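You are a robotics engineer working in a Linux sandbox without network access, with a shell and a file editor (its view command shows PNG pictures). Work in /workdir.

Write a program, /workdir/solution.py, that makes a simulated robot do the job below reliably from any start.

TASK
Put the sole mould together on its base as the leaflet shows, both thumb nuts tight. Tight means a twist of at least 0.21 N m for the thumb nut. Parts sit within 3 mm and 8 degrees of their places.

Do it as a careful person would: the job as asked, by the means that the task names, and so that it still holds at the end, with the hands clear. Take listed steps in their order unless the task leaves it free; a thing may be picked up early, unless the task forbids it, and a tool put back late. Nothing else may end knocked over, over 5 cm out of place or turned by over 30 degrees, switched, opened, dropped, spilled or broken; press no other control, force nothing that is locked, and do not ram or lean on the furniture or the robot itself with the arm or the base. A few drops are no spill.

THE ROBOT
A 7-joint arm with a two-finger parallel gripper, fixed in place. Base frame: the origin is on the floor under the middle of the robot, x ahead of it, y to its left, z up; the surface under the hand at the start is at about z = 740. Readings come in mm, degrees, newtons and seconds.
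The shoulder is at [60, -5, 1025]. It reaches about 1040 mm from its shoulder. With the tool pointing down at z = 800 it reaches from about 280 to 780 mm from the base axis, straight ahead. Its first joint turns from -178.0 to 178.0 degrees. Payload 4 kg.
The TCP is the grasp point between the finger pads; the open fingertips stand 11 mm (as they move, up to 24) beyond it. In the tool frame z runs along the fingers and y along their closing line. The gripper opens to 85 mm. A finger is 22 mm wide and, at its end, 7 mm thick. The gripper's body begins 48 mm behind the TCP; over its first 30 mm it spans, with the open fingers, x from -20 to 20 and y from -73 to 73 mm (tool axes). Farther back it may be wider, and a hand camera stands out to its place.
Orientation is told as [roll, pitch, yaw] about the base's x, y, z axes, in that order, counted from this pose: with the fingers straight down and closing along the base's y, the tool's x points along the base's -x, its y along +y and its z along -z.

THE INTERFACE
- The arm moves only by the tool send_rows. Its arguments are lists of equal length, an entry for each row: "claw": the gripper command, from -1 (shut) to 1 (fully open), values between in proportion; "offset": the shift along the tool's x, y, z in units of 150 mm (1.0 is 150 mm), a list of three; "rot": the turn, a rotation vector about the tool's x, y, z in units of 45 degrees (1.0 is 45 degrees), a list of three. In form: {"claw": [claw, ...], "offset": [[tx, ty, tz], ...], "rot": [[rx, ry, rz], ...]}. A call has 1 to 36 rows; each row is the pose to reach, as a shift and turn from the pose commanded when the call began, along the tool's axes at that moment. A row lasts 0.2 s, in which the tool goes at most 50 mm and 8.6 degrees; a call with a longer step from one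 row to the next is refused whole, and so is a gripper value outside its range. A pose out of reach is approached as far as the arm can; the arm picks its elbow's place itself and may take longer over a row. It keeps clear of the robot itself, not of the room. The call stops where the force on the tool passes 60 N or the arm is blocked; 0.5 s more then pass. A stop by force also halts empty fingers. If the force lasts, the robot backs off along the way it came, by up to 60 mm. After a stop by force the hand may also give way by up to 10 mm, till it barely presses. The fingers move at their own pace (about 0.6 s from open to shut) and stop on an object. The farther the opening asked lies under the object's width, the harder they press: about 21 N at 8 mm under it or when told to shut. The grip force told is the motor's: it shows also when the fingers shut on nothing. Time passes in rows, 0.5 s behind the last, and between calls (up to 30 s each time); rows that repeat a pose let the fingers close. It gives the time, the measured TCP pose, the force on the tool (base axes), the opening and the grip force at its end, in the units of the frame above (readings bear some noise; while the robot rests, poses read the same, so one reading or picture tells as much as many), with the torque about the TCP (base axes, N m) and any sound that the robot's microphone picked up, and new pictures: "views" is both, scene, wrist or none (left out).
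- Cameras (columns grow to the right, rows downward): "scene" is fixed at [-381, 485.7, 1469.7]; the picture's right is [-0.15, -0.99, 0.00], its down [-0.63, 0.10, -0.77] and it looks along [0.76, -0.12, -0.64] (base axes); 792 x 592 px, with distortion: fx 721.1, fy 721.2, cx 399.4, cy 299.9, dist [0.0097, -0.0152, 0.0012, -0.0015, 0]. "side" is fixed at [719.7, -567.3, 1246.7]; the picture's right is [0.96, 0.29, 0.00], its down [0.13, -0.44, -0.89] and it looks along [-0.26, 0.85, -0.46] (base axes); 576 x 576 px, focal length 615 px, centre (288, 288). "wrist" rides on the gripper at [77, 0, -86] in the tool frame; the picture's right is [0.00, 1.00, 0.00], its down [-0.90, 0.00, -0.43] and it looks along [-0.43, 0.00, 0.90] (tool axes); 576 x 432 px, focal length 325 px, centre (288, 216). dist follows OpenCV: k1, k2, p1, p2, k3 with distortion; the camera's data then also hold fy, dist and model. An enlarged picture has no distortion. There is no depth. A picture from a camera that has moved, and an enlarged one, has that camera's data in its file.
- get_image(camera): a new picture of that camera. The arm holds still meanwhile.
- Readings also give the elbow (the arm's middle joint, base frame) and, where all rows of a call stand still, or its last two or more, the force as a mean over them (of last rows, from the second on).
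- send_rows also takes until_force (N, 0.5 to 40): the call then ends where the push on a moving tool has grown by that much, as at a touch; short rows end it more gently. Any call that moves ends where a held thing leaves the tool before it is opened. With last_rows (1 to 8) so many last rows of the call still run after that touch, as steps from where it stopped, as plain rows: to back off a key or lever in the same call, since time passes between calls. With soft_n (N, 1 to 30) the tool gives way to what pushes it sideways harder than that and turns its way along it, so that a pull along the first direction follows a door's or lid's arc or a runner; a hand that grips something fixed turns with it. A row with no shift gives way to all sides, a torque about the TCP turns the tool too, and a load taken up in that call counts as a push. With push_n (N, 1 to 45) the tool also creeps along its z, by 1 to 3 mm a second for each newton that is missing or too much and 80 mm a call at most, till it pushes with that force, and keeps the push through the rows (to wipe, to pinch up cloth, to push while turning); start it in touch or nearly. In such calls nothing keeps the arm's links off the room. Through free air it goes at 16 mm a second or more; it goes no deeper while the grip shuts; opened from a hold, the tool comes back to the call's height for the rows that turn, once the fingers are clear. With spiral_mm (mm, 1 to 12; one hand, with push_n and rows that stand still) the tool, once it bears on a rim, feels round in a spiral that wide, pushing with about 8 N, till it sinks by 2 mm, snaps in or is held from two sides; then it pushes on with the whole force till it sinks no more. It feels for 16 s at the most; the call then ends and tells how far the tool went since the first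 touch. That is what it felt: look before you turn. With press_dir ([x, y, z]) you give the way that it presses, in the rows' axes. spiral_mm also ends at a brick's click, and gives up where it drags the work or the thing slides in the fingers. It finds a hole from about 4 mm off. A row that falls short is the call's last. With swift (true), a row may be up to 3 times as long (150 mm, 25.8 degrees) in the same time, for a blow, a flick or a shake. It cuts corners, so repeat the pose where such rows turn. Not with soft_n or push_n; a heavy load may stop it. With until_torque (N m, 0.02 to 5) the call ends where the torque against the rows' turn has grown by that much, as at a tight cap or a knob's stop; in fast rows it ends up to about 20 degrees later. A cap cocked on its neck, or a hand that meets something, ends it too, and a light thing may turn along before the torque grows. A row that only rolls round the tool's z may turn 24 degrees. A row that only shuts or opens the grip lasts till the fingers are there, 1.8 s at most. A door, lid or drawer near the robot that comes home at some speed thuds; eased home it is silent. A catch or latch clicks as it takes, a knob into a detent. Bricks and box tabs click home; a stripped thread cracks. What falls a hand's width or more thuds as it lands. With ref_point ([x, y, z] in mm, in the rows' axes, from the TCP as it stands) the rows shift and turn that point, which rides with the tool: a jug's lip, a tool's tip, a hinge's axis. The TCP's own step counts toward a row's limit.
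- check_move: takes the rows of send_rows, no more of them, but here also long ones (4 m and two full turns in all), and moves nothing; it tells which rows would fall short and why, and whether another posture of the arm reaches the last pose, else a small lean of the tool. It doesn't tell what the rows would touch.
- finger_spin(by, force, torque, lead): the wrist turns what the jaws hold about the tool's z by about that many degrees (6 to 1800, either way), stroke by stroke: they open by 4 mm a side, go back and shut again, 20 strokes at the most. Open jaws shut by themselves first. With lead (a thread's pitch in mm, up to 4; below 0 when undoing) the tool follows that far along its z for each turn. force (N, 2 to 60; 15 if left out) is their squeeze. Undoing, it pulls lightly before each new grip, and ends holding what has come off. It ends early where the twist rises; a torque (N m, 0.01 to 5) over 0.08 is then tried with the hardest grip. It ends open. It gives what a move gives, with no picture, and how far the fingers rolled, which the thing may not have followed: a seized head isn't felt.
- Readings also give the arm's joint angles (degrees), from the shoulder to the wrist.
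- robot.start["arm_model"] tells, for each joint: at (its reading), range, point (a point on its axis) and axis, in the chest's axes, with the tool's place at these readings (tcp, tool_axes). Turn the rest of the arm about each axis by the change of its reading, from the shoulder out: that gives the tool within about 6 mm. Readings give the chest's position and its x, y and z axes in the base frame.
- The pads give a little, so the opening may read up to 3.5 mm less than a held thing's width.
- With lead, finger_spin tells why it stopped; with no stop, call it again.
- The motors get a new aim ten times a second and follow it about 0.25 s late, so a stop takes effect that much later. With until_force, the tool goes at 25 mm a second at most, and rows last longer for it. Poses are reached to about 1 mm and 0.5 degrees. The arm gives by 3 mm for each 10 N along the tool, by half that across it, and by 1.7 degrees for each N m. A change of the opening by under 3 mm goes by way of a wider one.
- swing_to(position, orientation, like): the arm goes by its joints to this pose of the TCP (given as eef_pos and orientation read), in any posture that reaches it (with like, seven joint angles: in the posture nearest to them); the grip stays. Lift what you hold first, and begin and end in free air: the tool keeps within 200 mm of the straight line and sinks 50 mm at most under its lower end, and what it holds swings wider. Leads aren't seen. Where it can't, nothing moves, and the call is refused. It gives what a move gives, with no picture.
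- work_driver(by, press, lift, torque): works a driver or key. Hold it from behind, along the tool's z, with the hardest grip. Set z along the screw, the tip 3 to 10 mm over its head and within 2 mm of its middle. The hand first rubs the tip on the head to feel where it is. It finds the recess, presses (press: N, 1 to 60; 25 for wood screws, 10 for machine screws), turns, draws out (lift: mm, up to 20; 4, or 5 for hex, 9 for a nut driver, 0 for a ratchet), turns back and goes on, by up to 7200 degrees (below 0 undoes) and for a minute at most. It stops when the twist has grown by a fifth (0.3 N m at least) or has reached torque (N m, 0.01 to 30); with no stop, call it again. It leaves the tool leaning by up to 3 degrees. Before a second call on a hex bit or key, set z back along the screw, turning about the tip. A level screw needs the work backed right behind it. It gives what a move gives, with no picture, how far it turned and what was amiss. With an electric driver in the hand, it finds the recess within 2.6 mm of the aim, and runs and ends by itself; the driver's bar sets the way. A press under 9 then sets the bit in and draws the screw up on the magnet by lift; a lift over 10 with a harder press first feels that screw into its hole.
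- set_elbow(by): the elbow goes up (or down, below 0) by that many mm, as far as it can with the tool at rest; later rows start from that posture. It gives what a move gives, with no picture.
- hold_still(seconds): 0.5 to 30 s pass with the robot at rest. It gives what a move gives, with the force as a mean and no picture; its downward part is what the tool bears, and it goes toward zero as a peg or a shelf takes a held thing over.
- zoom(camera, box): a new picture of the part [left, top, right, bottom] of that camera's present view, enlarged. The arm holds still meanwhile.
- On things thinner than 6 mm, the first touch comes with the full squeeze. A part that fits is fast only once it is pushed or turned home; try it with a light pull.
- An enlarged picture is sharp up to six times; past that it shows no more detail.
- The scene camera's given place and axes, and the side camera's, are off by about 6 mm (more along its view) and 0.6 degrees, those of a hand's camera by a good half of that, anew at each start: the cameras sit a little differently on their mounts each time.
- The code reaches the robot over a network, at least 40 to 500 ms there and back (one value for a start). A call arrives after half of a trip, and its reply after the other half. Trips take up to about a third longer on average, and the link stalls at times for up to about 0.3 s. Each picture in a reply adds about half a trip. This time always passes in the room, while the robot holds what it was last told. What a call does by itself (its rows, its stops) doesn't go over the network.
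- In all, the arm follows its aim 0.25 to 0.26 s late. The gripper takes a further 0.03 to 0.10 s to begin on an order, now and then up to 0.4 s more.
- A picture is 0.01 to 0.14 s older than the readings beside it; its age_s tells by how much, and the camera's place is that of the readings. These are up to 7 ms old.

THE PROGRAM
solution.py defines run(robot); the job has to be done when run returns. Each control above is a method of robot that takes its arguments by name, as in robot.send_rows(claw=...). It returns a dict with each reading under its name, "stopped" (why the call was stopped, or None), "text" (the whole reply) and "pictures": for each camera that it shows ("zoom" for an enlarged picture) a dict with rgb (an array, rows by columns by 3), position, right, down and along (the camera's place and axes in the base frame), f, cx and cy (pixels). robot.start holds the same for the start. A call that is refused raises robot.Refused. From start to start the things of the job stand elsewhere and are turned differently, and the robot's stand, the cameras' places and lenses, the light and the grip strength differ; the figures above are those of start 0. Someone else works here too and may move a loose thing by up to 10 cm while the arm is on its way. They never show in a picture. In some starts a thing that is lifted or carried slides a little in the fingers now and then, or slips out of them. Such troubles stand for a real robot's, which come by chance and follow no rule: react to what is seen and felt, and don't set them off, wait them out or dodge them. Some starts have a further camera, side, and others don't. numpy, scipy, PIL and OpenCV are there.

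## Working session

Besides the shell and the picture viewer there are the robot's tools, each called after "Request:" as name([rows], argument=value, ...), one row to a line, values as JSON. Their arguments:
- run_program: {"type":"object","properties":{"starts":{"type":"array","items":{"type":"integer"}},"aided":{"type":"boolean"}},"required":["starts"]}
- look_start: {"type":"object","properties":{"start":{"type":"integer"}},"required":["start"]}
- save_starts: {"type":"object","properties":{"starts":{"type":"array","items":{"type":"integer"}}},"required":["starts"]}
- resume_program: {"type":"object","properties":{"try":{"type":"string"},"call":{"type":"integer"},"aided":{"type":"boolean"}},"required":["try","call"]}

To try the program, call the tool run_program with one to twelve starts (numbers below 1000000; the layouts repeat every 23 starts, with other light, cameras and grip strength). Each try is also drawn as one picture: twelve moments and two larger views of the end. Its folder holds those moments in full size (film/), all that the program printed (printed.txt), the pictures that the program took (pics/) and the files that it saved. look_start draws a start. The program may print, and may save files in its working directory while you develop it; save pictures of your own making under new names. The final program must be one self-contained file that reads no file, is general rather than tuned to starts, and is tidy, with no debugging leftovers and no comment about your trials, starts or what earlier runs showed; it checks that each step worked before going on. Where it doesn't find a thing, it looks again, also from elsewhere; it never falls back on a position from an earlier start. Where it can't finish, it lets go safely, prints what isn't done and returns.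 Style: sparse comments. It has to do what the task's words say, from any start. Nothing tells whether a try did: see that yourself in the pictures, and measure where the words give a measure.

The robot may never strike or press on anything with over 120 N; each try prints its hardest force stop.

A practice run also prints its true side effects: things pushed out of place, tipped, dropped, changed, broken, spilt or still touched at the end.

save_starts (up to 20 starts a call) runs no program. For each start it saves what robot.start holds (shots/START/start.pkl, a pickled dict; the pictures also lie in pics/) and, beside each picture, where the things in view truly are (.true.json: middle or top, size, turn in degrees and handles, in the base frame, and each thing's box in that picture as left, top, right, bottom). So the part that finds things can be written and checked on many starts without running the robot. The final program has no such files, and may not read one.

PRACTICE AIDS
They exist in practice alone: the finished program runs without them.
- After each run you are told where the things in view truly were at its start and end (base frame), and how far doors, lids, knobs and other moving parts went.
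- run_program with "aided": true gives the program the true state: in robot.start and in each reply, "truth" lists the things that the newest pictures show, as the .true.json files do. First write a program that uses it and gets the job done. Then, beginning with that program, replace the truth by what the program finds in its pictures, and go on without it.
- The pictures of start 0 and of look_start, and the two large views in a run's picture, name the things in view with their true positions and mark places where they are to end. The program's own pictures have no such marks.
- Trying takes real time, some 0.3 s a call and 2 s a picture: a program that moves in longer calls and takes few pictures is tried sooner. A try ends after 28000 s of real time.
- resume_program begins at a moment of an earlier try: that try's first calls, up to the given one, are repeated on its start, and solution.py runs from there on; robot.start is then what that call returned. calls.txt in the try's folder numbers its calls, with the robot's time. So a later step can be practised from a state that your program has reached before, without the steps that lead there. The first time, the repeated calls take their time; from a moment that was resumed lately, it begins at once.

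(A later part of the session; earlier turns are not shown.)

```bash
cd /workdir/dev; cat e2_fallen.py
```

```text
# ---------------------------------------------------------------- fallen parts

@lru_cache(None)
def attitudes(shape):
    """The ways that a part may come to lie, about its middle."""
    big, found = shape.size > 60, []
    for tilt in (0, 8, 16, 24, 90, 180) if big else np.arange(0, 181, 22.5):
        ring = 1 if tilt % 180 == 0 else 8 if big else int(16 * np.sin(np.radians(tilt)))
        for about in np.arange(ring if shape.turns else 1) * 360 / ring:
            for yaw in np.arange(0, 360 / max(shape.turns, 1) if shape.turns or ring > 1 else 1, 5 if big else 15):
                found.append(turn(z=yaw) @ turn(y=tilt) @ turn(z=about) @ shift(*-shape.middle))
    return found


def flipped(shape, T, x=180, y=0, z=0):
    return T @ shift(*shape.middle) @ turn(x, y, z) @ shift(*-shape.middle)


def unlike(shape, A, B):
    """How far apart two poses put the part's points."""
    points = shape.corners[::7] if shape.turns else shape.middle + np.outer([-1, 1], UP) * shape.size
    return norm(apply(A, points) - apply(B, points)).max()


class Silhouette(View):
    """A view cut down to one colour, in which a shiny part shows its outline alone."""
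    tolerance = 1.5

    def __init__(self, view, colour, things):
        self.__dict__.update(view.__dict__)
        base = things[0]
        self.skin, plate = view.colour(colour), view.hidden([base]) > view.hidden()
        if colour == 'black':
            self.skin[(view.chroma[..., 2] < view.light[2] - 0.9) & (view.hidden() == 0)] = 1
        bare = view.chroma[plate & (view.colour('navy') > 0)]
        if len(bare) > 100:
            self.skin[plate & (norm((view.chroma - np.median(bare, axis=0)) * [2, 2, 1]) < 0.33)] = 0
        self.explained = view.hidden([t for t in things if t.shape.colour == colour])
        if colour in PRINTS:
            cv2.fillPoly(self.explained, [view.project(apply(base.pose, lifted(PRINTS[colour], PLATE))).astype(np.int32)], 1)
        self.glow = cv2.GaussianBlur(self.skin, (0, 0), 1.2)[..., None].repeat(3, 2) + 1

    def body(self, shape, T):
        mask = np.zeros_like(self.hand)
        for prism in shape.prisms:
            cv2.fillConvexPoly(mask, cv2.convexHull(self.project(apply(T, prism.corners)).astype(np.int32)), 1)
        return mask

    def edges(self, shape, T, hidden, floor=0):
        edges, seen = super().edges(shape, T, hidden, floor)
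        inside = cv2.erode(self.body(shape, T), np.ones((5, 5)))
        return edges[sample(inside, self.project(apply(T, edges[:, :3]))) == 0], seen

    def overlap(self, shape, T, hidden):
        """The colour well inside the outline, less that just outside it."""
        body, scale = self.body(shape, T), self.f / norm(T[:3, 3] - self.eye)
        depth = (cv2.distanceTransform(body, cv2.DIST_L2, 3) - cv2.distanceTransform(1 - body, cv2.DIST_L2, 3)) / scale
        inner, outer = (self.skin[zone & (hidden == 0)] for zone in (depth > 2.5, abs(depth + 3.5) < 1.5))
        return inner.mean() * (1 - outer.mean()) if len(inner) and len(outer) else 0.0


class Search:
    """Looks in several views for a part that may lie in any way."""

    def __init__(self, views, shape, things, relief):
        self.views, self.shape, self.things, self.relief = views, shape, things, relief
        self.outlines = [Silhouette(view, shape.colour, things) for view in views]
        inside = shape.middle + 0.8 * (shape.surface - shape.middle) if shape.size < 60 else lifted(shape.skin, shape.middle[2])
        self.inside = np.random.default_rng(0).permutation(inside)

    def suspects(self, tries):
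        """Groups of places where the part's middle may be, first those whose colour nothing else explains."""
        shape, relief = self.shape, self.relief
        cell = np.clip(shape.size / 8, 2, 6)
        steps = np.arange(10, 430, cell).astype(int)
        column, row, z = (a.ravel() for a in np.meshgrid(steps, steps, relief.table + np.arange(2, 80, cell)))
        highest = cv2.dilate(relief.heights, np.ones((int(shape.size) * 2,) * 2))
        keep = (z > relief.solid[row, column] + 1) & (z < highest[row, column] + min(shape.size, 30))
        places = np.c_[relief.low + np.c_[column, row], z][keep]
        places = places[relief.outside(places) < 15]
        seen, tinted, fresh = np.zeros((3, len(places)))
        for view in self.outlines:
            uv = view.project(places)
            visible = sample(view.skyline(self.things), uv, 9999) < places[:, 2]
            solid = cv2.morphologyEx(cv2.morphologyEx(view.skin, cv2.MORPH_OPEN, np.ones((3, 3))), cv2.MORPH_CLOSE, np.ones((13, 13)))
            colour = visible * sample(solid, uv)
            seen, tinted, fresh = seen + visible, tinted + colour, fresh + colour * (sample(view.explained, uv) == 0)
        keep = (tinted > 1.5) & (tinted > 0.6 * seen)
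        places, weights = places[keep], (0.02 + (fresh[keep] / seen[keep]) ** 2) * (tinted[keep] / seen[keep]) ** 3
        for _ in range(tries):
            if not len(places):
                return
            probes = places[::1 + len(places) // 400]
            heaps = np.array([weights[group].sum() for group in cKDTree(places).query_ball_point(probes, 0.7 * shape.size)])
            heaps *= (heaps * cell ** 3 > 0.004 * shape.size ** 3) / (1 + norm(probes[:, :2] - relief.low - 220) / 100)
            if not heaps.any():
                return
            near = norm(places - probes[heaps.argmax()]) < max(30, shape.size)
            yield places[near]
            places, weights = places[~near], weights[~near]

    def rough_poses(self, places):
        """The poses round these places that agree best with the edges and colours of the views."""
        shape, centre, sights, scored, best = self.shape, places.mean(0), [], [], []
        for view, outline in zip(self.views, self.outlines):
            uv, scale = view.project(centre), view.f / norm(centre - view.eye)
            if (uv > 10).all() and (uv < view.size - 10).all():
                seen, stride = 1 - view.hidden().astype(np.float32), np.array([1, view.size[0]])
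                maps = edge_maps(170 * view.glow ** 0.25, seen, 1 + 2 * int(np.clip(shape.size / 14, 1.5, 4) * scale))
                sights.append((view, uv, stride, view.project(places).astype(int) @ stride, maps, np.maximum(outline.skin, 0.6 * (1 - seen))))
        for attitude in attitudes(shape) if sights else ():
            T = shift(*centre) @ attitude
            inside = apply(T, self.inside[:16])
            tint = np.mean([skin.take(at[:, None] + np.round(view.project(inside) - uv).astype(int) @ stride, mode='clip').mean(1)
                            for view, uv, stride, at, _, skin in sights], axis=0)
            keep, score = np.argsort(-tint)[:150], 0
            if tint[keep[0]] < 0.5:
                continue
            for view, uv, stride, at, maps, _ in sights:
                edges = np.vstack([prism.edges(apply(inv(T), view.eye)) for prism in shape.prisms])
                edges = edges[::1 + len(edges) // 50]
                points = view.project(apply(T, edges[:, :3]))
                along = view.project(apply(T, edges[:, :3] + 0.1 * edges[:, 3:6])) - points
                bins = np.round(np.arctan2(along[:, 1], along[:, 0]) * 12 / np.pi + 6).astype(int) % 12
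                offsets = bins * maps[0].size + np.round(points - uv).astype(int) @ stride
                score = score + maps.take(at[keep, None] + offsets, mode='clip').mean(1) / len(sights)
            score *= 0.3 + 0.7 * np.minimum(tint[keep] / 0.85, 1)
            scored.append((score.max(), shift(*places[keep[score.argmax()]]) @ attitude))
        for score, T in sorted(scored, key=lambda s: -s[0])[:200]:
            if len(best) < 8 and score > 0.25 and all(unlike(shape, T, other) > 0.3 * shape.size for other in best):
                best.append(T)
        return best

    def fit(self, guess, span=4):
        """A fit in all views and axes. Its merit is low unless it has the part's colour and rests on something."""
        shape, relief = self.shape, self.relief
        shiny = shape in (PIN, PLUG, BUSH, NUT) and 30 < slant(guess) < 150
        lying = shiny and abs(slant(guess) - 90) < 0.5
        top = apply(guess, shape.corners)[:, 2].max()
        first, *more = [(view, view.hidden(self.things, top)) for view in (self.outlines if shiny else self.views)]
        for span in (span, span / 2, 2):
            fit = Fit(first[0], shape, guess, FREE * [1, 1, 1, 0.5, 1e-4 if lying else 1, 1], first[1], span, more=more)
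            guess = fit.pose
            if fit.support < 0.3:
                break
        fit.merit = 0.0
        known = [apply(t.pose, shape.middle) for t in self.things if t.shape is shape]
        if len(fit.matches) < 2 or any(norm(apply(guess, shape.middle) - middle) < 7 for middle in known):
            return fit
        if shiny:
            overlap = np.mean([m.view.overlap(shape, guess, m.view.hidden(self.things, top)) for m in fit.matches])
            fit.support = (0.4 * fit.support + 0.6 * overlap) * (1 if lying else 0.92)
        points = apply(guess, shape.surface)
        sunk = np.percentile(relief.under(points, relief.solid) - points[:, 2], 98)
        afloat = (points[:, 2] - relief.under(points, relief.wide)).min()
        shown = np.hstack([sample(np.dstack([1 - view.hand, view.skin, view.skin > view.explained]).astype(np.float32),
                                  view.project(apply(guess, self.inside))).T for view in self.outlines]).sum(1) + 1e-9
        fit.merit = (fit.support * np.clip(1.3 - max(sunk, afloat) / 8, 0, 1) * min(0.2 + 1.1 * shown[1] / shown[0], 1)
                     * min(0.8 + 0.3 * shown[2] / shown[1], 1))
        return fit

    def turned(self, guess):
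        """Fits of a pose and of those that are half a turn from it."""
        halves = 180 * np.eye(3)[:3 if self.shape.turns else 1]
        return [self.fit(T) for T in (guess, *(flipped(self.shape, guess, *half) for half in halves))]

    def best(self, tries=8):
        """The best fit at each place where the part may be, the surest first."""
        shape, best = self.shape, []
        for places in self.suspects(tries):
            fits = [self.fit(T, max(4, shape.size / 7)) for T in self.rough_poses(places)]
            for T in [fit.pose for fit in sorted(fits, key=lambda f: -f.support)[:1] if fit.support > 0.45]:
                best.append(max(fits + self.turned(T), key=lambda f: f.merit))
            if best and best[-1].merit > 0.82:
                break
        return sorted(best, key=lambda f: -f.merit)


def rests(shape):
    """The ways to lay a part on the table, each with the quarter turns that are left till it is upright."""
    sides = [90, -90]
    if shape.turns:
        hull = Prism(cv2.convexHull(shape.face.outline.astype(np.float32))[:, 0].astype(float), 0, 1)
        broad = norm(np.roll(hull.outline, -1, 0) - hull.outline) > 30
        sides = [a for a in np.degrees(np.arctan2(*hull.walls[broad].T[::-1]))
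                 if any(abs(np.cos(np.radians(a - grip[2]))) < 0.2 for grip in shape.grips)]
    ways = [(0, np.eye(4)), (0 if shape in REVERSIBLE else 2, turn(x=180)), *[(1, turn(y=90) @ turn(z=-a)) for a in sides]]
    return [(left, shift(*-apply(R, shape.middle)[:2], -apply(R, shape.corners)[:, 2].min()) @ R) for left, R in ways]


def pinches(shape):
    """Frames on a part whose y the fingers can close along: with the width, the points touched and how unsure that is."""
    for x, y, direction, width, tip in shape.grips[:2 if shape.turns else 1]:
        prism = min(shape.prisms, key=lambda p: abs(np.clip(tip + 5, p.low, p.high) - tip - 5))
        heights = np.arange(prism.low + 0.5, prism.high)
        upright = np.outer(heights - heights.mean(), UP)
        yield flat(x, y, heights.mean(), direction + 90), width, upright, 0
    if shape is not LID:
        yield shift(*shape.middle) @ turn(x=90), shape.height, np.insert(disc(3)[::6], 1, 0, axis=1), 0 if shape.turns else 2
    for direction, offset in product(range(0, 180, 15), range(-40, 41, 20)) if shape.turns and shape is not LID else ():
        frame = flat(*shape.middle, direction) @ shift(offset)
        rim = apply(inv(frame), lifted(shape.face.rim[0], 0))
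        sides = rim[abs(rim[:, 0]) < 9, 1]
        if abs(offset) < shape.size / 2 and np.ptp(sides) < 58:
            yield frame @ shift(y=(sides.min() + sides.max()) / 2), np.ptp(sides), upright, 4 + abs(offset) / 20


def strain_of_tilt(R):
    """How awkward it is for the hand to work on the table in this attitude."""
    tilt, lean = np.degrees(np.arctan2(R[2, 0], -R[2, 2])), abs(np.degrees(np.arcsin(np.clip(R[2, 1], -1, 1))))
    return max(tilt / 30, -tilt / 20) + lean / 6 + BARRED * (not -42 < tilt < 59 or lean > 24)


class Regrip:
    """How to take a fallen or hemmed-in part so that it can be laid down as nearly upright as may be.

    The first relief is with the part and the second without it. The hand may lean less than the part, which
    then rights itself between the fingers.
    """

    def __init__(self, shape, pose, source, others):
        self.cost, lowest = np.inf, apply(pose, shape.corners)[:, 2].min()
        tips = np.array([(x, 0, z) for x in np.arange(-24, 25, 1.5) for z in np.arange(-20, 36, 1.0)])
        options = sorted(self.options(shape, pose), key=lambda option: option[0])
        for awkward, left, rest, width, patch, hand, skewed in options[:1500]:
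            if awkward + 1 > min(self.cost, BARRED):
                break
            corners = np.array([(x, s * (width / 2 + y), 0) for x in (-11, 0, 11) for y in (2, 7, 11.5) for s in (-1, 1)])
            points = apply(pose @ skewed, (tips[:, None] + corners).reshape(-1, 3))
            below, beside = ((points[:, 2] - others.under(points, heights)).reshape(len(tips), -1).min(1) for heights in (others.near, others.wide))
            below = np.minimum(below, points[:, 2].reshape(len(tips), -1).min(1) - lowest)
            after = apply(rest @ hand, tips)[:, 2] + (corners @ (rest @ hand)[2, :3]).min() + 2 * (shape is WASHER)
            touched = patch - tips[:, None]
            touched = np.clip(np.minimum(11 - abs(touched[..., 0]), 12 - abs(touched[..., 2] + 12)) / 1.5, 0, 1).sum(1)
            loss = 8 / (touched + 0.01) + norm(tips - [0, 0, 6]) / 25 + 1 / np.clip(np.minimum(below, after), 0.01, 4) + 0.7 * (beside < 0.3)
            for i in {np.argmin(loss + BARRED * ((below < floor) | (after < 1))) for floor in (0.8, 5)}:
                depth = shift(*tips[i] - [0, 0, tip_reach(width)])
                if awkward + loss[i] < self.cost and touched[i] >= 2:
                    cost, gap = min((source.cost(pose @ skewed @ depth, width + gap) + 6 / gap, gap) for gap in (18, 8))
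                    if awkward + loss[i] + cost < self.cost:
                        self.cost, self.left, self.rest = awkward + loss[i] + cost, left, rest
                        self.reach, self.grip, self.width, self.opening = skewed @ depth, hand @ depth, width, width + gap

    @staticmethod
    def options(shape, pose):
        """The hand's attitudes on the part that suit both taking it and laying it down."""
        spins, ways = [turn()] if shape.turns else headings(shape), rests(shape)
        for (frame, width, patch, unsure), angle, roll in product(pinches(shape), range(0, 360, 5), (0, 180)):
            hand = frame @ turn(y=angle) @ turn(z=roll)
            placings = [(12 * left + strain_of_tilt(rest @ hand), left, rest) for left, rest in ways if unsure < 4 or left != 1]
            placing, left, rest = min(placings, key=lambda option: option[0])
            for spin in spins if placing < BARRED else ():
                T = pose @ spin @ hand
                lean = np.degrees(np.arctan2(T[2, 1], -T[2, 2]))
                for skew in {0, *np.clip(round(lean), [-10, -22], [10, 22])} if shape.turns and abs(lean) > 6 else (0,):
                    skewed = spin @ hand @ turn(x=skew)
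                    awkward = unsure + placing + strain_of_tilt(pose @ skewed) + abs(skew) / 4
                    if awkward < BARRED and strain(pose @ skewed) < 1.3:
                        yield awkward, left, rest, width, apply(inv(hand) @ frame, patch), hand, skewed

    def pick(self, pose):
        return pose @ self.reach


def taper_lead(view, pose):
    """How much longer a lying pin's taper is at its top than at its foot; below 0 if it lies the other way round."""
    eye = apply(inv(pose), view.eye)
    angles = np.arctan2(eye[1], eye[0]) + np.radians(np.arange(-45, 46, 5))
    arc, spreads = 4.4 * np.c_[np.cos(angles), np.sin(angles)], []
    for end in (1, PIN.height - 1):
        tone = sample(view.glow ** 0.3, view.project(apply(pose, [lifted(arc, end + z) for z in np.arange(-4.5, 4.5, 0.15)])))
        change = norm(tone[2:] - tone[:-2]).mean(1)
        change = np.maximum(change - 0.15 * change.max(), 1e-9)
        spreads.append(0.15 * change.sum() ** 2 / (change ** 2).sum())
    return spreads[1] - spreads[0]


def lettering(view, top):
    """The share of a plug's upper end that is taken up by dark strokes, as of its size number."""
    xy, uv = plan_view(view, top[:2] - 9, top[:2] + 9, 0.15, top[2])
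    tone = np.log(sample(view.glow, uv)[..., :2].sum(2))
    brass = cv2.morphologyEx(sample(view.colour('brass'), uv), cv2.MORPH_CLOSE, np.ones((11, 11))) > 0.5
    depth = cv2.distanceTransform(np.pad(brass, 1).astype(np.uint8), cv2.DIST_L2, 3)[1:-1, 1:-1]
    middle = xy[depth > 0.9 * depth.max()].mean(0) if brass.any() else top[:2]
    return (cv2.morphologyEx(tone, cv2.MORPH_BLACKHAT, np.ones((11, 11)))[norm(xy - middle) < 3.8] > 0.5).mean()
```

```bash
cd /workdir/dev; cat f_job.py
```

```text
# ---------------------------------------------------------------- the job

ANY_HEIGHT = LEVEL + [0, 0, 6, 0, 0, 0]
SEARCH_ORDER = (RACK, LID, RED, BLUE, WAIST, BALL, HEEL, TOE, NUT, BUSH, CORE, PLUG, PIN, WASHER)
CARRY_HEIGHT = 84
THREAD, PITCH, TIGHT, FIRM = 6.5, 1.25, 0.25, 0.31
ASIDE = [np.zeros(2)] * 2 + [*disc(0.8)[::8], *disc(1.6)[3::6], *disc(2.5)[::4]]


class Job:
    def __init__(self, robot):
        self.robot, self.arm = robot, Arm(robot)
        self.mount, self.light, self.table = np.eye(4), None, 740.0
        self.things, self.fumbles, self.held, self.regrip, self.tight = [], [], None, None, set()
        self.ground = np.zeros((441, 421), np.uint8)

    # ------------------------------------------------------------ moving and looking

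    def hanging(self, T):
        """How far the fingers, or what they hold, reach under the TCP."""
        points = [[0, 0, 26]]
        if self.arm.load:
            points += [p for prism in self.held.shape.prisms for z in (prism.low, prism.high)
                       for p in apply(self.held.place, lifted(prism.outline, z))]
        return T[2, 3] - apply(T, points)[:, 2].min()

    def clear(self, T):
        """The pose, raised till it clears all that is on the table."""
        return raised(T, max(0, self.table + CARRY_HEIGHT + self.hanging(T) - T[2, 3]))

    def move(self, goal, opening=None):
        arm = self.arm
        for _ in range(3):
            if arm.contorted():
                arm.follow(arm.route([within_reach(raised(self.clear(arm.aim), 100))], 24))
                arm.swing(raised(self.clear(tool_pose(polar(480, azimuth(arm.aim[:3, 3]), self.table), 0)), 130))
            stops = [self.clear(T) for T in (arm.aim, goal) if self.clear(T)[2, 3] > T[2, 3] + 1]
            short = arm.follow(arm.route([*stops, goal], 24 if arm.load else 42), opening)
            if arm.reply['stopped']:
                raise Trouble('the arm was stopped on its way')
            arm.lift_elbow()
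            if not short:
                break

    def look(self):
        reply = self.robot.get_image(camera='wrist')
        view = View(reply['pictures']['wrist'], self.arm.width, self.mount, self.light)
        self.light = view.light
        self.arm.agree_with(view.tool)
        return view

    def look_from(self, T):
        self.move(self.clear(T))
        if not self.arm.load and self.arm.opening < 85:
            self.arm.grip(85)
        return self.look()

    def sweep(self, height=230):
        """Pictures of the whole table, to both sides till it ends."""
        views, start = [], azimuth(self.robot.start['eef_pos'])
        for way in (1, -1):
            for k in range(way < 0, 6):
                angle, rings = np.clip(start + 30 * way * k, -100, 100), [(400, 25), (620, 33)]
                pair = [self.look_from(tool_pose(polar(r, angle, self.table + height), 0, tilt))
                        for r, tilt in rings[::1 - k % 2 * 2]]
                views += pair
                ahead = np.array([polar(r, angle + way * a, self.table) for r in range(300, 850, 20) for a in (20, 25)])
                if way * angle == 100 or max(sample(view.colour('table'), view.project(ahead)).mean() for view in pair) < 0.04:
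                    break
        return views

    def look_round(self, place):
        return [self.look_from(vantage(place, 270, roll, tilt)) for roll, tilt in ((-70, 0), (0, 16), (70, 0))]

    # ------------------------------------------------------------ keeping stock

    def survey(self):
        for height in (230, 190, 270):
            try:
                views = self.sweep(height)
                self.find_base(views)
                return self.take_stock(views)
            except Trouble as trouble:
                print(f'Looking again: {trouble}.')
        raise Stuck('the base was not found')

    def find_base(self, views):
        fits = [fit for view in views for fit in find(view, BASE, self.table, ANY_HEIGHT)]
        if not fits:
            raise Trouble('the base is not in sight')
        pose, close = max(fits, key=lambda f: f.quality * f.seen).pose, []
        for roll, tilt in ((-105, 0), (-35, 25), (35, 0), (105, 20), (0, 12)):
            view = self.look_from(vantage(apply(pose, [0, 0, PLATE]), 250, roll, tilt))
            for fit in find(view, BASE, pose[2, 3], ANY_HEIGHT, pose[:3, 3], 130)[:1]:
                close.append(Fit(view, BASE, fit.pose, [9, 9, 9, 2, 2, 2], span=2))
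                pose = flat(*fit.pose[:2, 3], self.table, heading(fit.pose))
        close = [fit for fit in close if apart(fit.pose, pose) < 25]
        if len(close) < 3:
            raise Trouble('the base is not seen clearly')
        mount, pose, miss = calibrate(close)
        if miss > 0.7:
            raise Trouble('the views of the base disagree')
        self.mount, self.table, self.base = mount, pose[2, 3], Thing(BASE, pose)
        self.things = [self.base]
        views += [fit.view for fit in close]
        for view in views:
            view.remount(self.mount)

    def of(self, shape, loose=True):
        return [t for t in self.things if t.shape is shape and not (loose and t.host)]

    def missing(self, shape):
        wanted = max(1, sum(step[0] is shape for step in STEPS))
        return wanted > len(self.of(shape, False)) + bool(self.arm.load and self.held.shape is shape)

    def taken(self, pose):
        """Whether a known thing fills that place."""
        return any(cv2.pointPolygonTest(prism.outline.astype(np.float32), point[:2].tolist(), True) > -3 and point[2] < prism.high - 2
                   for thing in self.things if thing.shape is not RACK or pose[2, 3] < self.table + 2
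                   for point in [apply(inv(thing.pose), pose[:3, 3])] for prism in thing.shape.prisms)

    def floor(self, shape, pose):
        """The height under which a part in a hole is out of sight."""
        return self.table + 20 if shape is PIN and pose[2, 3] > self.table + 2 else 0

    def votes(self, views, shape, T):
        """How many of the views show the shape standing at that place."""
        return sum(bool(find(view, shape, T[2, 3], near=T[:3, 3], within=4, floor=self.floor(shape, T))) for view in views)

    def racked(self, views, shape):
        """The slots of the rack that are seen to hold a part which isn't in stock."""
        for T in (rack.pose @ shift(*slot) for rack in self.of(RACK) for slot in RACKED.get(shape, ())):
            if not self.taken(T) and any(self.votes([view], shape, T) for view in views):
                yield T

    def standing(self, views, shape, z):
        """The poses in which a part that isn't in stock is seen to stand on the height z, the sure ones first."""
        fits = []
        for view in views:
            fits += find(view, shape, z)
            yield from (fit.pose for fit in fits if fit.quality * fit.seen > 0.85 and not self.taken(fit.pose))
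        yield from (fit.pose for fit in sorted(fits, key=lambda f: -f.quality * f.seen) if not self.taken(fit.pose))

    def take_stock(self, views):
        """Lists the parts that the views show, and what they show of the table."""
        for shape in SEARCH_ORDER:
            poses = chain(self.racked(views, shape), self.standing(views, shape, self.table))
            while self.missing(shape) and (pose := next(poses, None)) is not None:
                self.things.append(Thing(shape, pose))
        for view in views:
            _, uv = plan_view(view, GROUND_LOW, GROUND_LOW + GROUND_CELL * (np.array(self.ground.shape[::-1]) - 1), GROUND_CELL, self.table)
            self.ground |= sample(view.colour('table'), uv) > 0.7
        for thing in self.things:
            stamp(self.ground, layers(thing.shape.face, thing.pose), GROUND_LOW, GROUND_CELL)
        solid = cv2.morphologyEx(self.ground, cv2.MORPH_CLOSE, np.ones((9, 9)))
        self.off_table = cv2.distanceTransform(1 - solid, cv2.DIST_L2, 3) * GROUND_CELL
        self.note('stock')

    def search(self, shape):
        """Looks for a missing part, first round the hand and then all over the table."""
        last = np.r_[self.arm.pose[:2, 3], self.table]
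        for height in (None, 200, None, 250):
            views = self.sweep(height) if height else self.look_round(last)
            for pose in self.racked(views, shape):
                return self.things.append(Thing(shape, pose))
            areas = [polar(r, a, self.table) for r in (450, 700) for a in range(-100, 101, 25)] if height else [last]
            fits = []
            for area in sorted(areas, key=lambda area: norm(area - last)):
                relief, near = self.relief(shift(*area)), [view for view in views if norm(view.eye[:2] - area[:2]) < 350]
                if len(near) > 1 and all(fit.merit < 0.82 for fit in fits):
                    fits += Search(near, shape, self.things, relief).best()
            self.note('found', shape.name, [(round(f.merit, 2), apply(f.pose, shape.middle), round(slant(f.pose))) for f in fits])
            if any(self.inspect(shape, fit.pose) for fit in sorted(fits, key=lambda f: -f.merit)[:3] if fit.merit > 0.5):
                return
            for z in (self.table, self.table + PLATE) if shape is PIN else (self.table,):
                for pose in islice((T for T in self.standing(views, shape, z) if self.votes(views, shape, T) > 1), 2):
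                    if self.votes(self.look_round(pose[:3, 3]), shape, pose) > 1 + (shape is PIN):
                        return self.things.append(Thing(shape, pose)) if shape is PIN else self.admit(shape, pose)
        raise Stuck(f'the {shape.name} was not found')

    def inspect(self, shape, guess):
        """Looks closely at what may be a missing part; tells whether it was, and has been taken into stock."""
        middle = apply(guess, shape.middle)
        views = [self.look_from(vantage(middle, 215 + 0.5 * shape.size, roll, tilt)) for roll, tilt in ((-85, -6), (0, 10), (85, -6))]
        search = Search(views, shape, self.things, self.relief(shift(*middle)))
        fits = search.turned(guess)
        if max(fit.merit for fit in fits) < 0.82:
            fits += search.best(3)
        best = max(fits, key=lambda f: f.merit)
        self.note('inspect', shape.name, [round(f.merit, 2) for f in fits], apply(best.pose, shape.middle), best.pose[:3, 2] * 100)
        if best.merit > 0.68:
            mirrored = shape is PLUG and best.pose[:3, 2] @ guess[:3, 2] < 0
            self.admit(shape, flipped(shape, best.pose) if mirrored else best.pose)
        return best.merit > 0.68

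    def magnify(self, place, reach):
        """An enlarged picture of a place, from above."""
        view = self.look_from(vantage(place, 170, 0, 20))
        middle, half = view.project(place), reach * view.f / norm(place - view.eye)
        box = np.clip([middle - half, middle + half], 0, view.size).astype(int).ravel().tolist()
        return View(self.robot.zoom(camera='wrist', box=box)['pictures']['zoom'], self.arm.width, self.mount, self.light)

    def admit(self, shape, pose):
        """Takes a part back into stock, after making sure which end is which."""
        middle, on_end = apply(pose, shape.middle), abs(pose[2, 2]) > 0.7
        if shape is PLUG and on_end:
            top = middle + UP * shape.height / 2
            ink = lettering(self.magnify(top, 20), top)
            self.note('ink', ink)
            wrong = (ink > 0.06) != (pose[2, 2] > 0)
        elif shape is PIN and not on_end:
            lead = taper_lead(self.magnify(middle, 34), pose)
            self.note('taper', lead)
            wrong = lead < 0
        else:
            wrong = shape in REVERSIBLE and pose[2, 2] < 0
        pose = flipped(shape, pose) if wrong else pose
        relief = self.relief(pose)
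        bare = relief.under(apply(pose, shape.surface), relief.solid).max() < self.table + 1
        if slant(pose) < (12 if bare and shape.size < 60 else 2.5) and abs(middle[2] - self.table - shape.middle[2]) < 3.5:
            self.things.append(Thing(shape, flat(*middle[:2], self.table, heading(pose)) @ shift(*-shape.middle[:2])))
        else:
            self.things.append(Thing(shape, pose, fallen=True))

    def relief(self, pose, without=None):
        return Relief([t for t in self.things if t is not without], pose[:3, 3], self.table, self.off_table, self.fumbles)

    def spot(self, thing, view, within):
        """Looks for a loose thing round its last place and takes over what is seen."""
        pose, others = thing.pose, [t for t in self.of(thing.shape) if t is not thing]
        fits = find(view, thing.shape, pose[2, 3], near=pose[:3, 3], within=within, floor=self.floor(thing.shape, pose))
        fits = [fit for fit in fits if all(apart(fit.pose, t.pose) > 10 for t in others)]
        if fits:
            thing.place = min((fits[0].pose @ spin for spin in headings(thing.shape)), key=lambda T: abs(heading(inv(pose) @ T)))
        return bool(fits)

    def screen(self, view, thing, *more):
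        """The pixels in which the fingers, their load or other parts of the mould hide the thing."""
        bodies = [t for t in (*self.things, *more) if (t.host or t.fallen) and t is not thing]
        if self.arm.load:
            bodies.append(Thing(self.held.shape, view.tool @ self.held.place))
        return view.hidden(bodies, thing.pose[2, 3] + thing.shape.face.high)

    def track(self, thing, view, *more):
        """Renews the pose of the base or of a part on it; tells whether the view shows it well enough for that."""
        fit = Fit(view, thing.shape, thing.pose, hidden=self.screen(view, thing, *more), span=2 if thing.host else 3)
        self.note('track', fit, thing)
        if fit.quality < 0.6 or fit.seen < 0.06:
            return False
        change = unscrew(inv(thing.pose) @ fit.pose)
        trust = 1 if norm(change[:2]) > 2 else np.clip(2.5 * fit.seen, 0.4, 0.9)
        thing.place = thing.place @ screw(trust * change)
        return True

    def track_base(self, view):
        """Makes sure of the base's pose, from other sides if need be; tells whether this view did."""
        if self.track(self.base, view):
            return True
        for roll, x, y in ((0, 0, 80), (0, 0, -80), (-60, 0, 0), (60, 0, 0)):
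            T = self.clear(flat(*view.tool[:3, 3], 0) @ turn(z=roll) @ shift(*-view.tool[:3, 3]) @ view.tool @ shift(x, y))
            if strain(T) < 1 and self.track(self.base, self.look_from(T)):
                return False
        raise Trouble('the base is not where it was')

    # ------------------------------------------------------------ handling

    def take(self, thing, seat):
        """Grips the thing so that it can go to the seat; tells whether there was such a grip."""
        shape = thing.shape
        for _ in range(3):
            before = thing.pose
            plan = Plan(shape, before, self.relief(before), seat, self.relief(seat, thing))
            direct = plan.cost < 10
            if not direct:
                plan = Plan(shape, before, self.relief(before))
            self.note('plan', plan, direct)
            if plan.cost > BARRED:
                thing.fallen = True
                raise Trouble(f'the {shape.name} is hemmed in')
            view = self.look_from(raised(plan.pick(before), 110 if shape.reach > 50 else 75))
            if not self.spot(thing, view, 8) and not (before[2, 3] < self.table + 2 and self.spot(thing, view, 130)):
                self.things.remove(thing)
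                raise Trouble(f'the {shape.name} is not where it was')
            self.note('seen', view, thing, before)
            if apart(before, thing.pose) < 8 and (not shape.turns or abs(heading(inv(before) @ thing.pose)) < 8):
                break
        self.grasp(thing, plan)
        return direct

    def grasp(self, thing, plan):
        arm, shape, pick = self.arm, thing.shape, plan.pick(thing.pose)
        self.things.remove(thing)
        self.fumbles.append(pick)
        arm.line(raised(pick, 40), opening=plan.opening)
        if arm.line(pick, step=3, until_force=5) and arm.pose[2, 3] > pick[2, 3] + 3:
            raise Trouble(f'the fingers met something beside the {shape.name}')
        arm.grip(0)
        self.note('grip', pick)
        if not -4.5 - 0.25 * plan.width * thing.fallen < arm.width - plan.width < 5 + 3 * thing.fallen:
            arm.grip(plan.opening)
            raise Trouble(f'the fingers missed the {shape.name}')
        self.fumbles.pop()
        self.held = Thing(shape, inv(arm.pose) @ pick @ inv(plan.grip), fallen=thing.fallen)
        arm.load = arm.width

    def stand_up(self, thing):
        """Lays a fallen part down again, upright or else a quarter turn nearer to that."""
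        plan = Regrip(thing.shape, thing.pose, self.relief(thing.pose), self.relief(thing.pose, thing))
        if plan.cost > BARRED:
            self.things.remove(thing)
            raise Trouble(f'the fallen {thing.shape.name} is out of reach')
        self.note('regrip', thing, plan)
        self.move(self.clear(plan.pick(thing.pose)), plan.opening)
        self.grasp(thing, plan)
        self.regrip = plan
        self.set_down()

    def see_held(self, view):
        """Renews the held part's place in the fingers, in which it may have slid or swung."""
        shape, hold, slack = self.held.shape, self.held.place, [2, 2, 0.7, 1.5, 1.5, 3]
        best = Fit(view, shape, view.tool @ hold, slack)
        self.note('held', best, hold)
        pads, merit = shift(z=tip_reach(self.arm.width) - 6), best.support + 0.1
        for x, z, angle in product((0, -4, 4), (0, 2.5, 5, 8), (0, -6, 6, -13, 13)):
            doubt = 0.01 * (abs(x) + z) + 0.005 * abs(angle)
            if merit < 1 - doubt:
                fit = Fit(view, shape, view.tool @ shift(x, 0, z) @ pads @ turn(y=angle) @ inv(pads) @ hold, slack)
                if fit.support - doubt > merit:
                    best, merit = fit, fit.support - doubt
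                    self.note('slid', best, hold)
        self.held.place = inv(view.tool) @ best.pose

    def lower(self, goal, touches):
        """Lowers the held part by light touches, each a little aside of the last; gives how far it stays over the goal."""
        arm, entry = self.arm, self.held.shape.entry
        self.move(raised(goal, max(self.clear(goal)[2, 3], arm.aim[2, 3]) - goal[2, 3]))
        for height in (entry + 10, entry + 5):
            arm.line(raised(goal, height), step=10)
        centre, lowest, misses = np.zeros(2), entry, 0
        while misses < touches:
            aside = centre + ASIDE[misses]
            arm.line(shift(*aside, -3) @ goal, step=1.1, until_force=3.5)
            height = arm.pose[2, 3] - goal[2, 3]
            self.note('down', goal, aside)
            if height < 2:
                break
            centre, lowest, misses = (aside, height, 1) if height < lowest - 2.5 else (centre, lowest, misses + 1)
            if misses < touches:
                arm.follow([raised(arm.aim, 2.5), shift(*centre + ASIDE[misses], height + 2.5) @ goal], until_force=20)
        return height

    def let_go(self, gap):
        arm = self.arm
        arm.line(raised(arm.aim, max(0, arm.pose[2, 3] - arm.aim[2, 3] - 0.5)))
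        arm.grip(arm.load + gap + 1)
        arm.line(raised(arm.aim, 70))

    def free_poses(self, shape, rest):
        """Poses on bare table with room for the part and the fingers, the handiest first."""
        bare = cv2.morphologyEx(self.ground, cv2.MORPH_CLOSE, np.ones((3, 3)))
        for thing in self.things:
            stamp(bare, layers(thing.shape.face, thing.pose), GROUND_LOW, GROUND_CELL, 0)
        room, rated = cv2.distanceTransform(bare, cv2.DIST_L2, 3) * GROUND_CELL, []
        points = np.vstack([shape.surface[::1 + len(shape.surface) // 60], shape.middle])
        for r, angle, yaw in product(range(440, 700, 30), range(-100, 101, 4), range(0, 360, 30)):
            pose = flat(*polar(r, angle, self.table), azimuth(polar(r, angle, 0)) + yaw) @ rest
            clearance = sample(room, (apply(pose, points)[:, :2] - GROUND_LOW) / GROUND_CELL + 0.5)
            margin = min(clearance.min(), clearance[-1] - 20, 50)
            if margin > 12:
                rated.append((apart(pose, self.arm.pose) / 150 + abs(r - 550) / 80 + 80 / margin, pose))
        return [pose for _, pose in sorted(rated, key=lambda option: option[0])]

    def set_down(self, seat=None):
        """Puts the held part on a free place of the table, so that it can go on from there."""
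        arm, shape, hold = self.arm, self.held.shape, self.held.place
        rest, left = (self.regrip.rest, self.regrip.left) if self.held.fallen else (np.eye(4), 0)
        options = []
        for pose in self.free_poses(shape, rest)[:400]:
            if len(options) > 24 or len(options) > 5 and min(option[0] for option in options) < 5:
                break
            if max(strain(raised(pose @ inv(hold), z)) for z in (0, 90)) > 1.1:
                continue
            relief = self.relief(pose)
            cost = relief.cost(raised(pose @ inv(hold), shape.drop), arm.load + 4) + 0.05 * len(options)
            if cost < BARRED and seat is not None:
                cost += Plan(shape, pose, relief, seat, self.relief(seat)).cost
            elif cost < BARRED and left:
                cost += min(Regrip(shape, pose, relief, relief).cost - 12 * (left - 1), 60) / 2
            options.append((cost, pose))
        if not options:
            raise Stuck(f'there is no room for the {shape.name}')
        cost, pose = min(options, key=lambda option: option[0])
        self.note('setdown', round(cost, 1), len(options), pose[:3, 3], round(radius(pose[:3, 3])), round(roll_of(pose @ inv(hold))))
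        self.move(self.clear(pose @ inv(hold)))
        if not self.held.fallen:
            self.see_held(self.look())
        goal = pose @ inv(self.held.place)
        arm.line(raised(goal, 25))
        arm.line(raised(goal, -5), step=3, until_force=4)
        self.note('laid', goal)
        self.let_go(12)
        if self.held.fallen and not left:
            self.admit(shape, pose)
        elif not left or not self.inspect(shape, pose):
            self.things.append(Thing(shape, pose, fallen=left > 0))

    def fetch(self, shape, seat):
        """Takes up a part in a grip that brings it to the seat."""
        for _ in range(8):
            if self.missing(shape):
                self.search(shape)
            thing = min(self.of(shape), key=lambda t: (not t.fallen, radius(t.pose[:3, 3])))
            if thing.fallen:
                self.stand_up(thing)
            elif self.take(thing, seat):
                return
            else:
                self.set_down(seat)
        raise Trouble(f'no grip takes the {shape.name} to its seat')

    def put_in(self, shape, host, offset):
        """Brings a part to its seat on the host and leaves it there."""
        arm, thing = self.arm, Thing(shape, offset, host)
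        if self.missing(shape) and apart(arm.pose, thing.pose) < 30 and all(self.seated(thing)):
            self.things.append(thing)
            return thing
        self.fetch(shape, thing.pose)
        for touches in (8, 20):
            cost, seat, gap = drop_off(shape, host.pose @ offset, self.held.place, arm.load, self.relief(host.pose))
            place = inv(host.pose) @ seat
            view = self.look_from(seat @ inv(self.held.place))
            self.see_held(view)
            if not self.track_base(view):
                view = self.look_from(host.pose @ place @ inv(self.held.place))
                self.see_held(view)
            if host is not self.base:
                self.track(host, view)
            if self.lower(host.pose @ place @ inv(self.held.place), touches) < min(2 + touches / 8, shape.entry - 3):
                break
        else:
            raise Trouble(f'the {shape.name} does not go in')
        self.let_go(gap)
        thing.place = place
        if not any(self.seated(thing)):
            raise Trouble(f'the {shape.name} is not in its seat')
        self.things.append(thing)
        return thing

    def seated(self, thing):
        """Tells, view by view, whether a part is seen in its seat."""
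        place = thing.pose[:3, 3]
        for T in (self.arm.aim, vantage(place, 200, -60, 0), vantage(place, 200, 60, 0)):
            view = self.look_from(T)
            self.track(self.base, view, thing)
            height = 4 if thing.shape is NUT else 0.7
            fit = Fit(view, thing.shape, thing.pose, [1, 1, height, 1, 1, 1], self.screen(view, thing), floor=self.table + PLATE)
            self.note('placed', fit, thing)
            yield fit.quality > 0.5 and apart(fit.pose, thing.pose) < 2.5

    def tighten(self, nut, travel=np.inf):
        """Runs the nut down stroke by stroke, by that far or else till the twist shows that it is tight."""
        arm, centre = self.arm, shift(*nut.pose[:3, 3])
        cost, angle, grip = stroke(centre, self.relief(centre))
        self.note('stroke', cost, angle, slant(grip @ DOWN), roll_of(centre @ grip))
        if cost > BARRED:
            raise Stuck('a thumb nut is out of reach')
        self.move(self.clear(centre @ grip), 46)
        arm.line(raised(centre @ grip, 3), step=5, until_force=8)
        heights, twists, bearing = [], [], nut in self.tight
        for _ in range(int(10 * 360 / angle)):
            fit = Fit(self.look(), NUT, centre, [0.3, 0.3, 3, 0.01, 0.01, 1])
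            self.note('nut', fit, nut)
            if fit.quality > 0.5:
                heights.append(fit.pose[2, 3])
                centre = shift(*centre[:2, 3], heights[-1])
                nut.place = raised(nut.place, heights[-1] - nut.pose[2, 3])
                if heights[0] - heights[-1] > travel:
                    break
            arm.line(centre @ grip)
            arm.grip(0)
            if not 23 < arm.width < 31:
                arm.grip(46)
                raise Trouble('the fingers missed the thumb nut')
            if bearing:
                twists.append(self.twist(centre, grip, min(angle, 52)))
                bearing = twists[-1] > 0.13
            else:
                arc = [centre @ shift(z=-PITCH * a / 360) @ turn(z=-a) @ grip for a in np.arange(7.5, angle + 1, 7.5)]
                bearing = arm.follow(arc, until_torque=0.14)
                self.note('turned', arc[-1], arm.reply['wrist_torque'], arm.reply['joint angles'][2::2])
            arm.grip(46)
            if twists and max(twists) > max(TIGHT, FIRM - 0.01 * len(twists)):
                self.tight.add(nut)
                break
            turned = (20 - heading(arm.aim @ inv(centre @ grip))) % 360 - 20
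            back = np.linspace(turned, 0, int(abs(turned) / 22) + 2)[1:]
            arm.follow([centre @ turn(z=-a) @ grip for a in (*back, 0)], swift=True)
            arm.lift_elbow()
        else:
            raise Trouble('the thumb nut does not come tight')
        arm.line(raised(arm.aim, 70))

    def twist(self, centre, grip, angle):
        """Turns a nut that bears in small steps; gives the greatest twist that it has held at rest."""
        twists = [0.0]
        for turned in np.arange(3, angle, 3):
            self.arm.follow([centre @ turn(z=-turned) @ grip], until_force=40)
            twists.append(self.arm.reply['wrist_torque'][2])
            if twists[-1] > FIRM:
                break
        self.note('twists', twists, self.arm.width, self.arm.reply['grip_force'], self.arm.force)
        return max(twists)

    def recover(self):
        self.move(self.clear(self.arm.aim))
        if self.arm.load:
            self.set_down()

    def insist(self, step, *arguments):
        for attempt in range(12):
            try:
                if attempt:
                    self.recover()
                return step(*arguments)
            except Trouble as trouble:
                print(f'Trying again: {trouble}.')
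        raise Stuck('a step has failed time and again')

    def assemble(self):
        for shape, host, offset in STEPS:
            self.note('step', shape)
            thing = self.insist(self.put_in, shape, self.of(host, False)[0], raised(offset, THREAD * (shape is NUT)))
            if shape is NUT and self.of(NUT):
                # One nut alone would lever the lid up: it stops short of its washer till the other one bears.
                self.insist(self.tighten, thing, THREAD - 1)
        second, first = thing, next(t for t in self.of(NUT, False) if t is not thing)
        for nut in (second, first, second):
            self.insist(self.tighten, nut)

    def withdraw(self):
        """Lays down what is still held and takes the open hand well clear."""
        try:
            self.recover()
        except (Trouble, Stuck):
            if self.arm.load:
                self.arm.line(raised(self.arm.aim, -300), step=5, until_force=4)
                self.let_go(12)
        self.arm.line(within_reach(raised(self.clear(self.arm.aim), 90)), opening=85)

    def undone(self):
        shapes = dict.fromkeys(step[0] for step in STEPS)
        short = [s.name for s in shapes if sum(step[0] is s for step in STEPS) > sum(bool(t.host) for t in self.of(s, False))]
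        return [f'putting in the {name}' for name in short] + ['tightening the thumb nuts'] * (len(self.tight) < 2)

    def note(self, *args):
        pass
```

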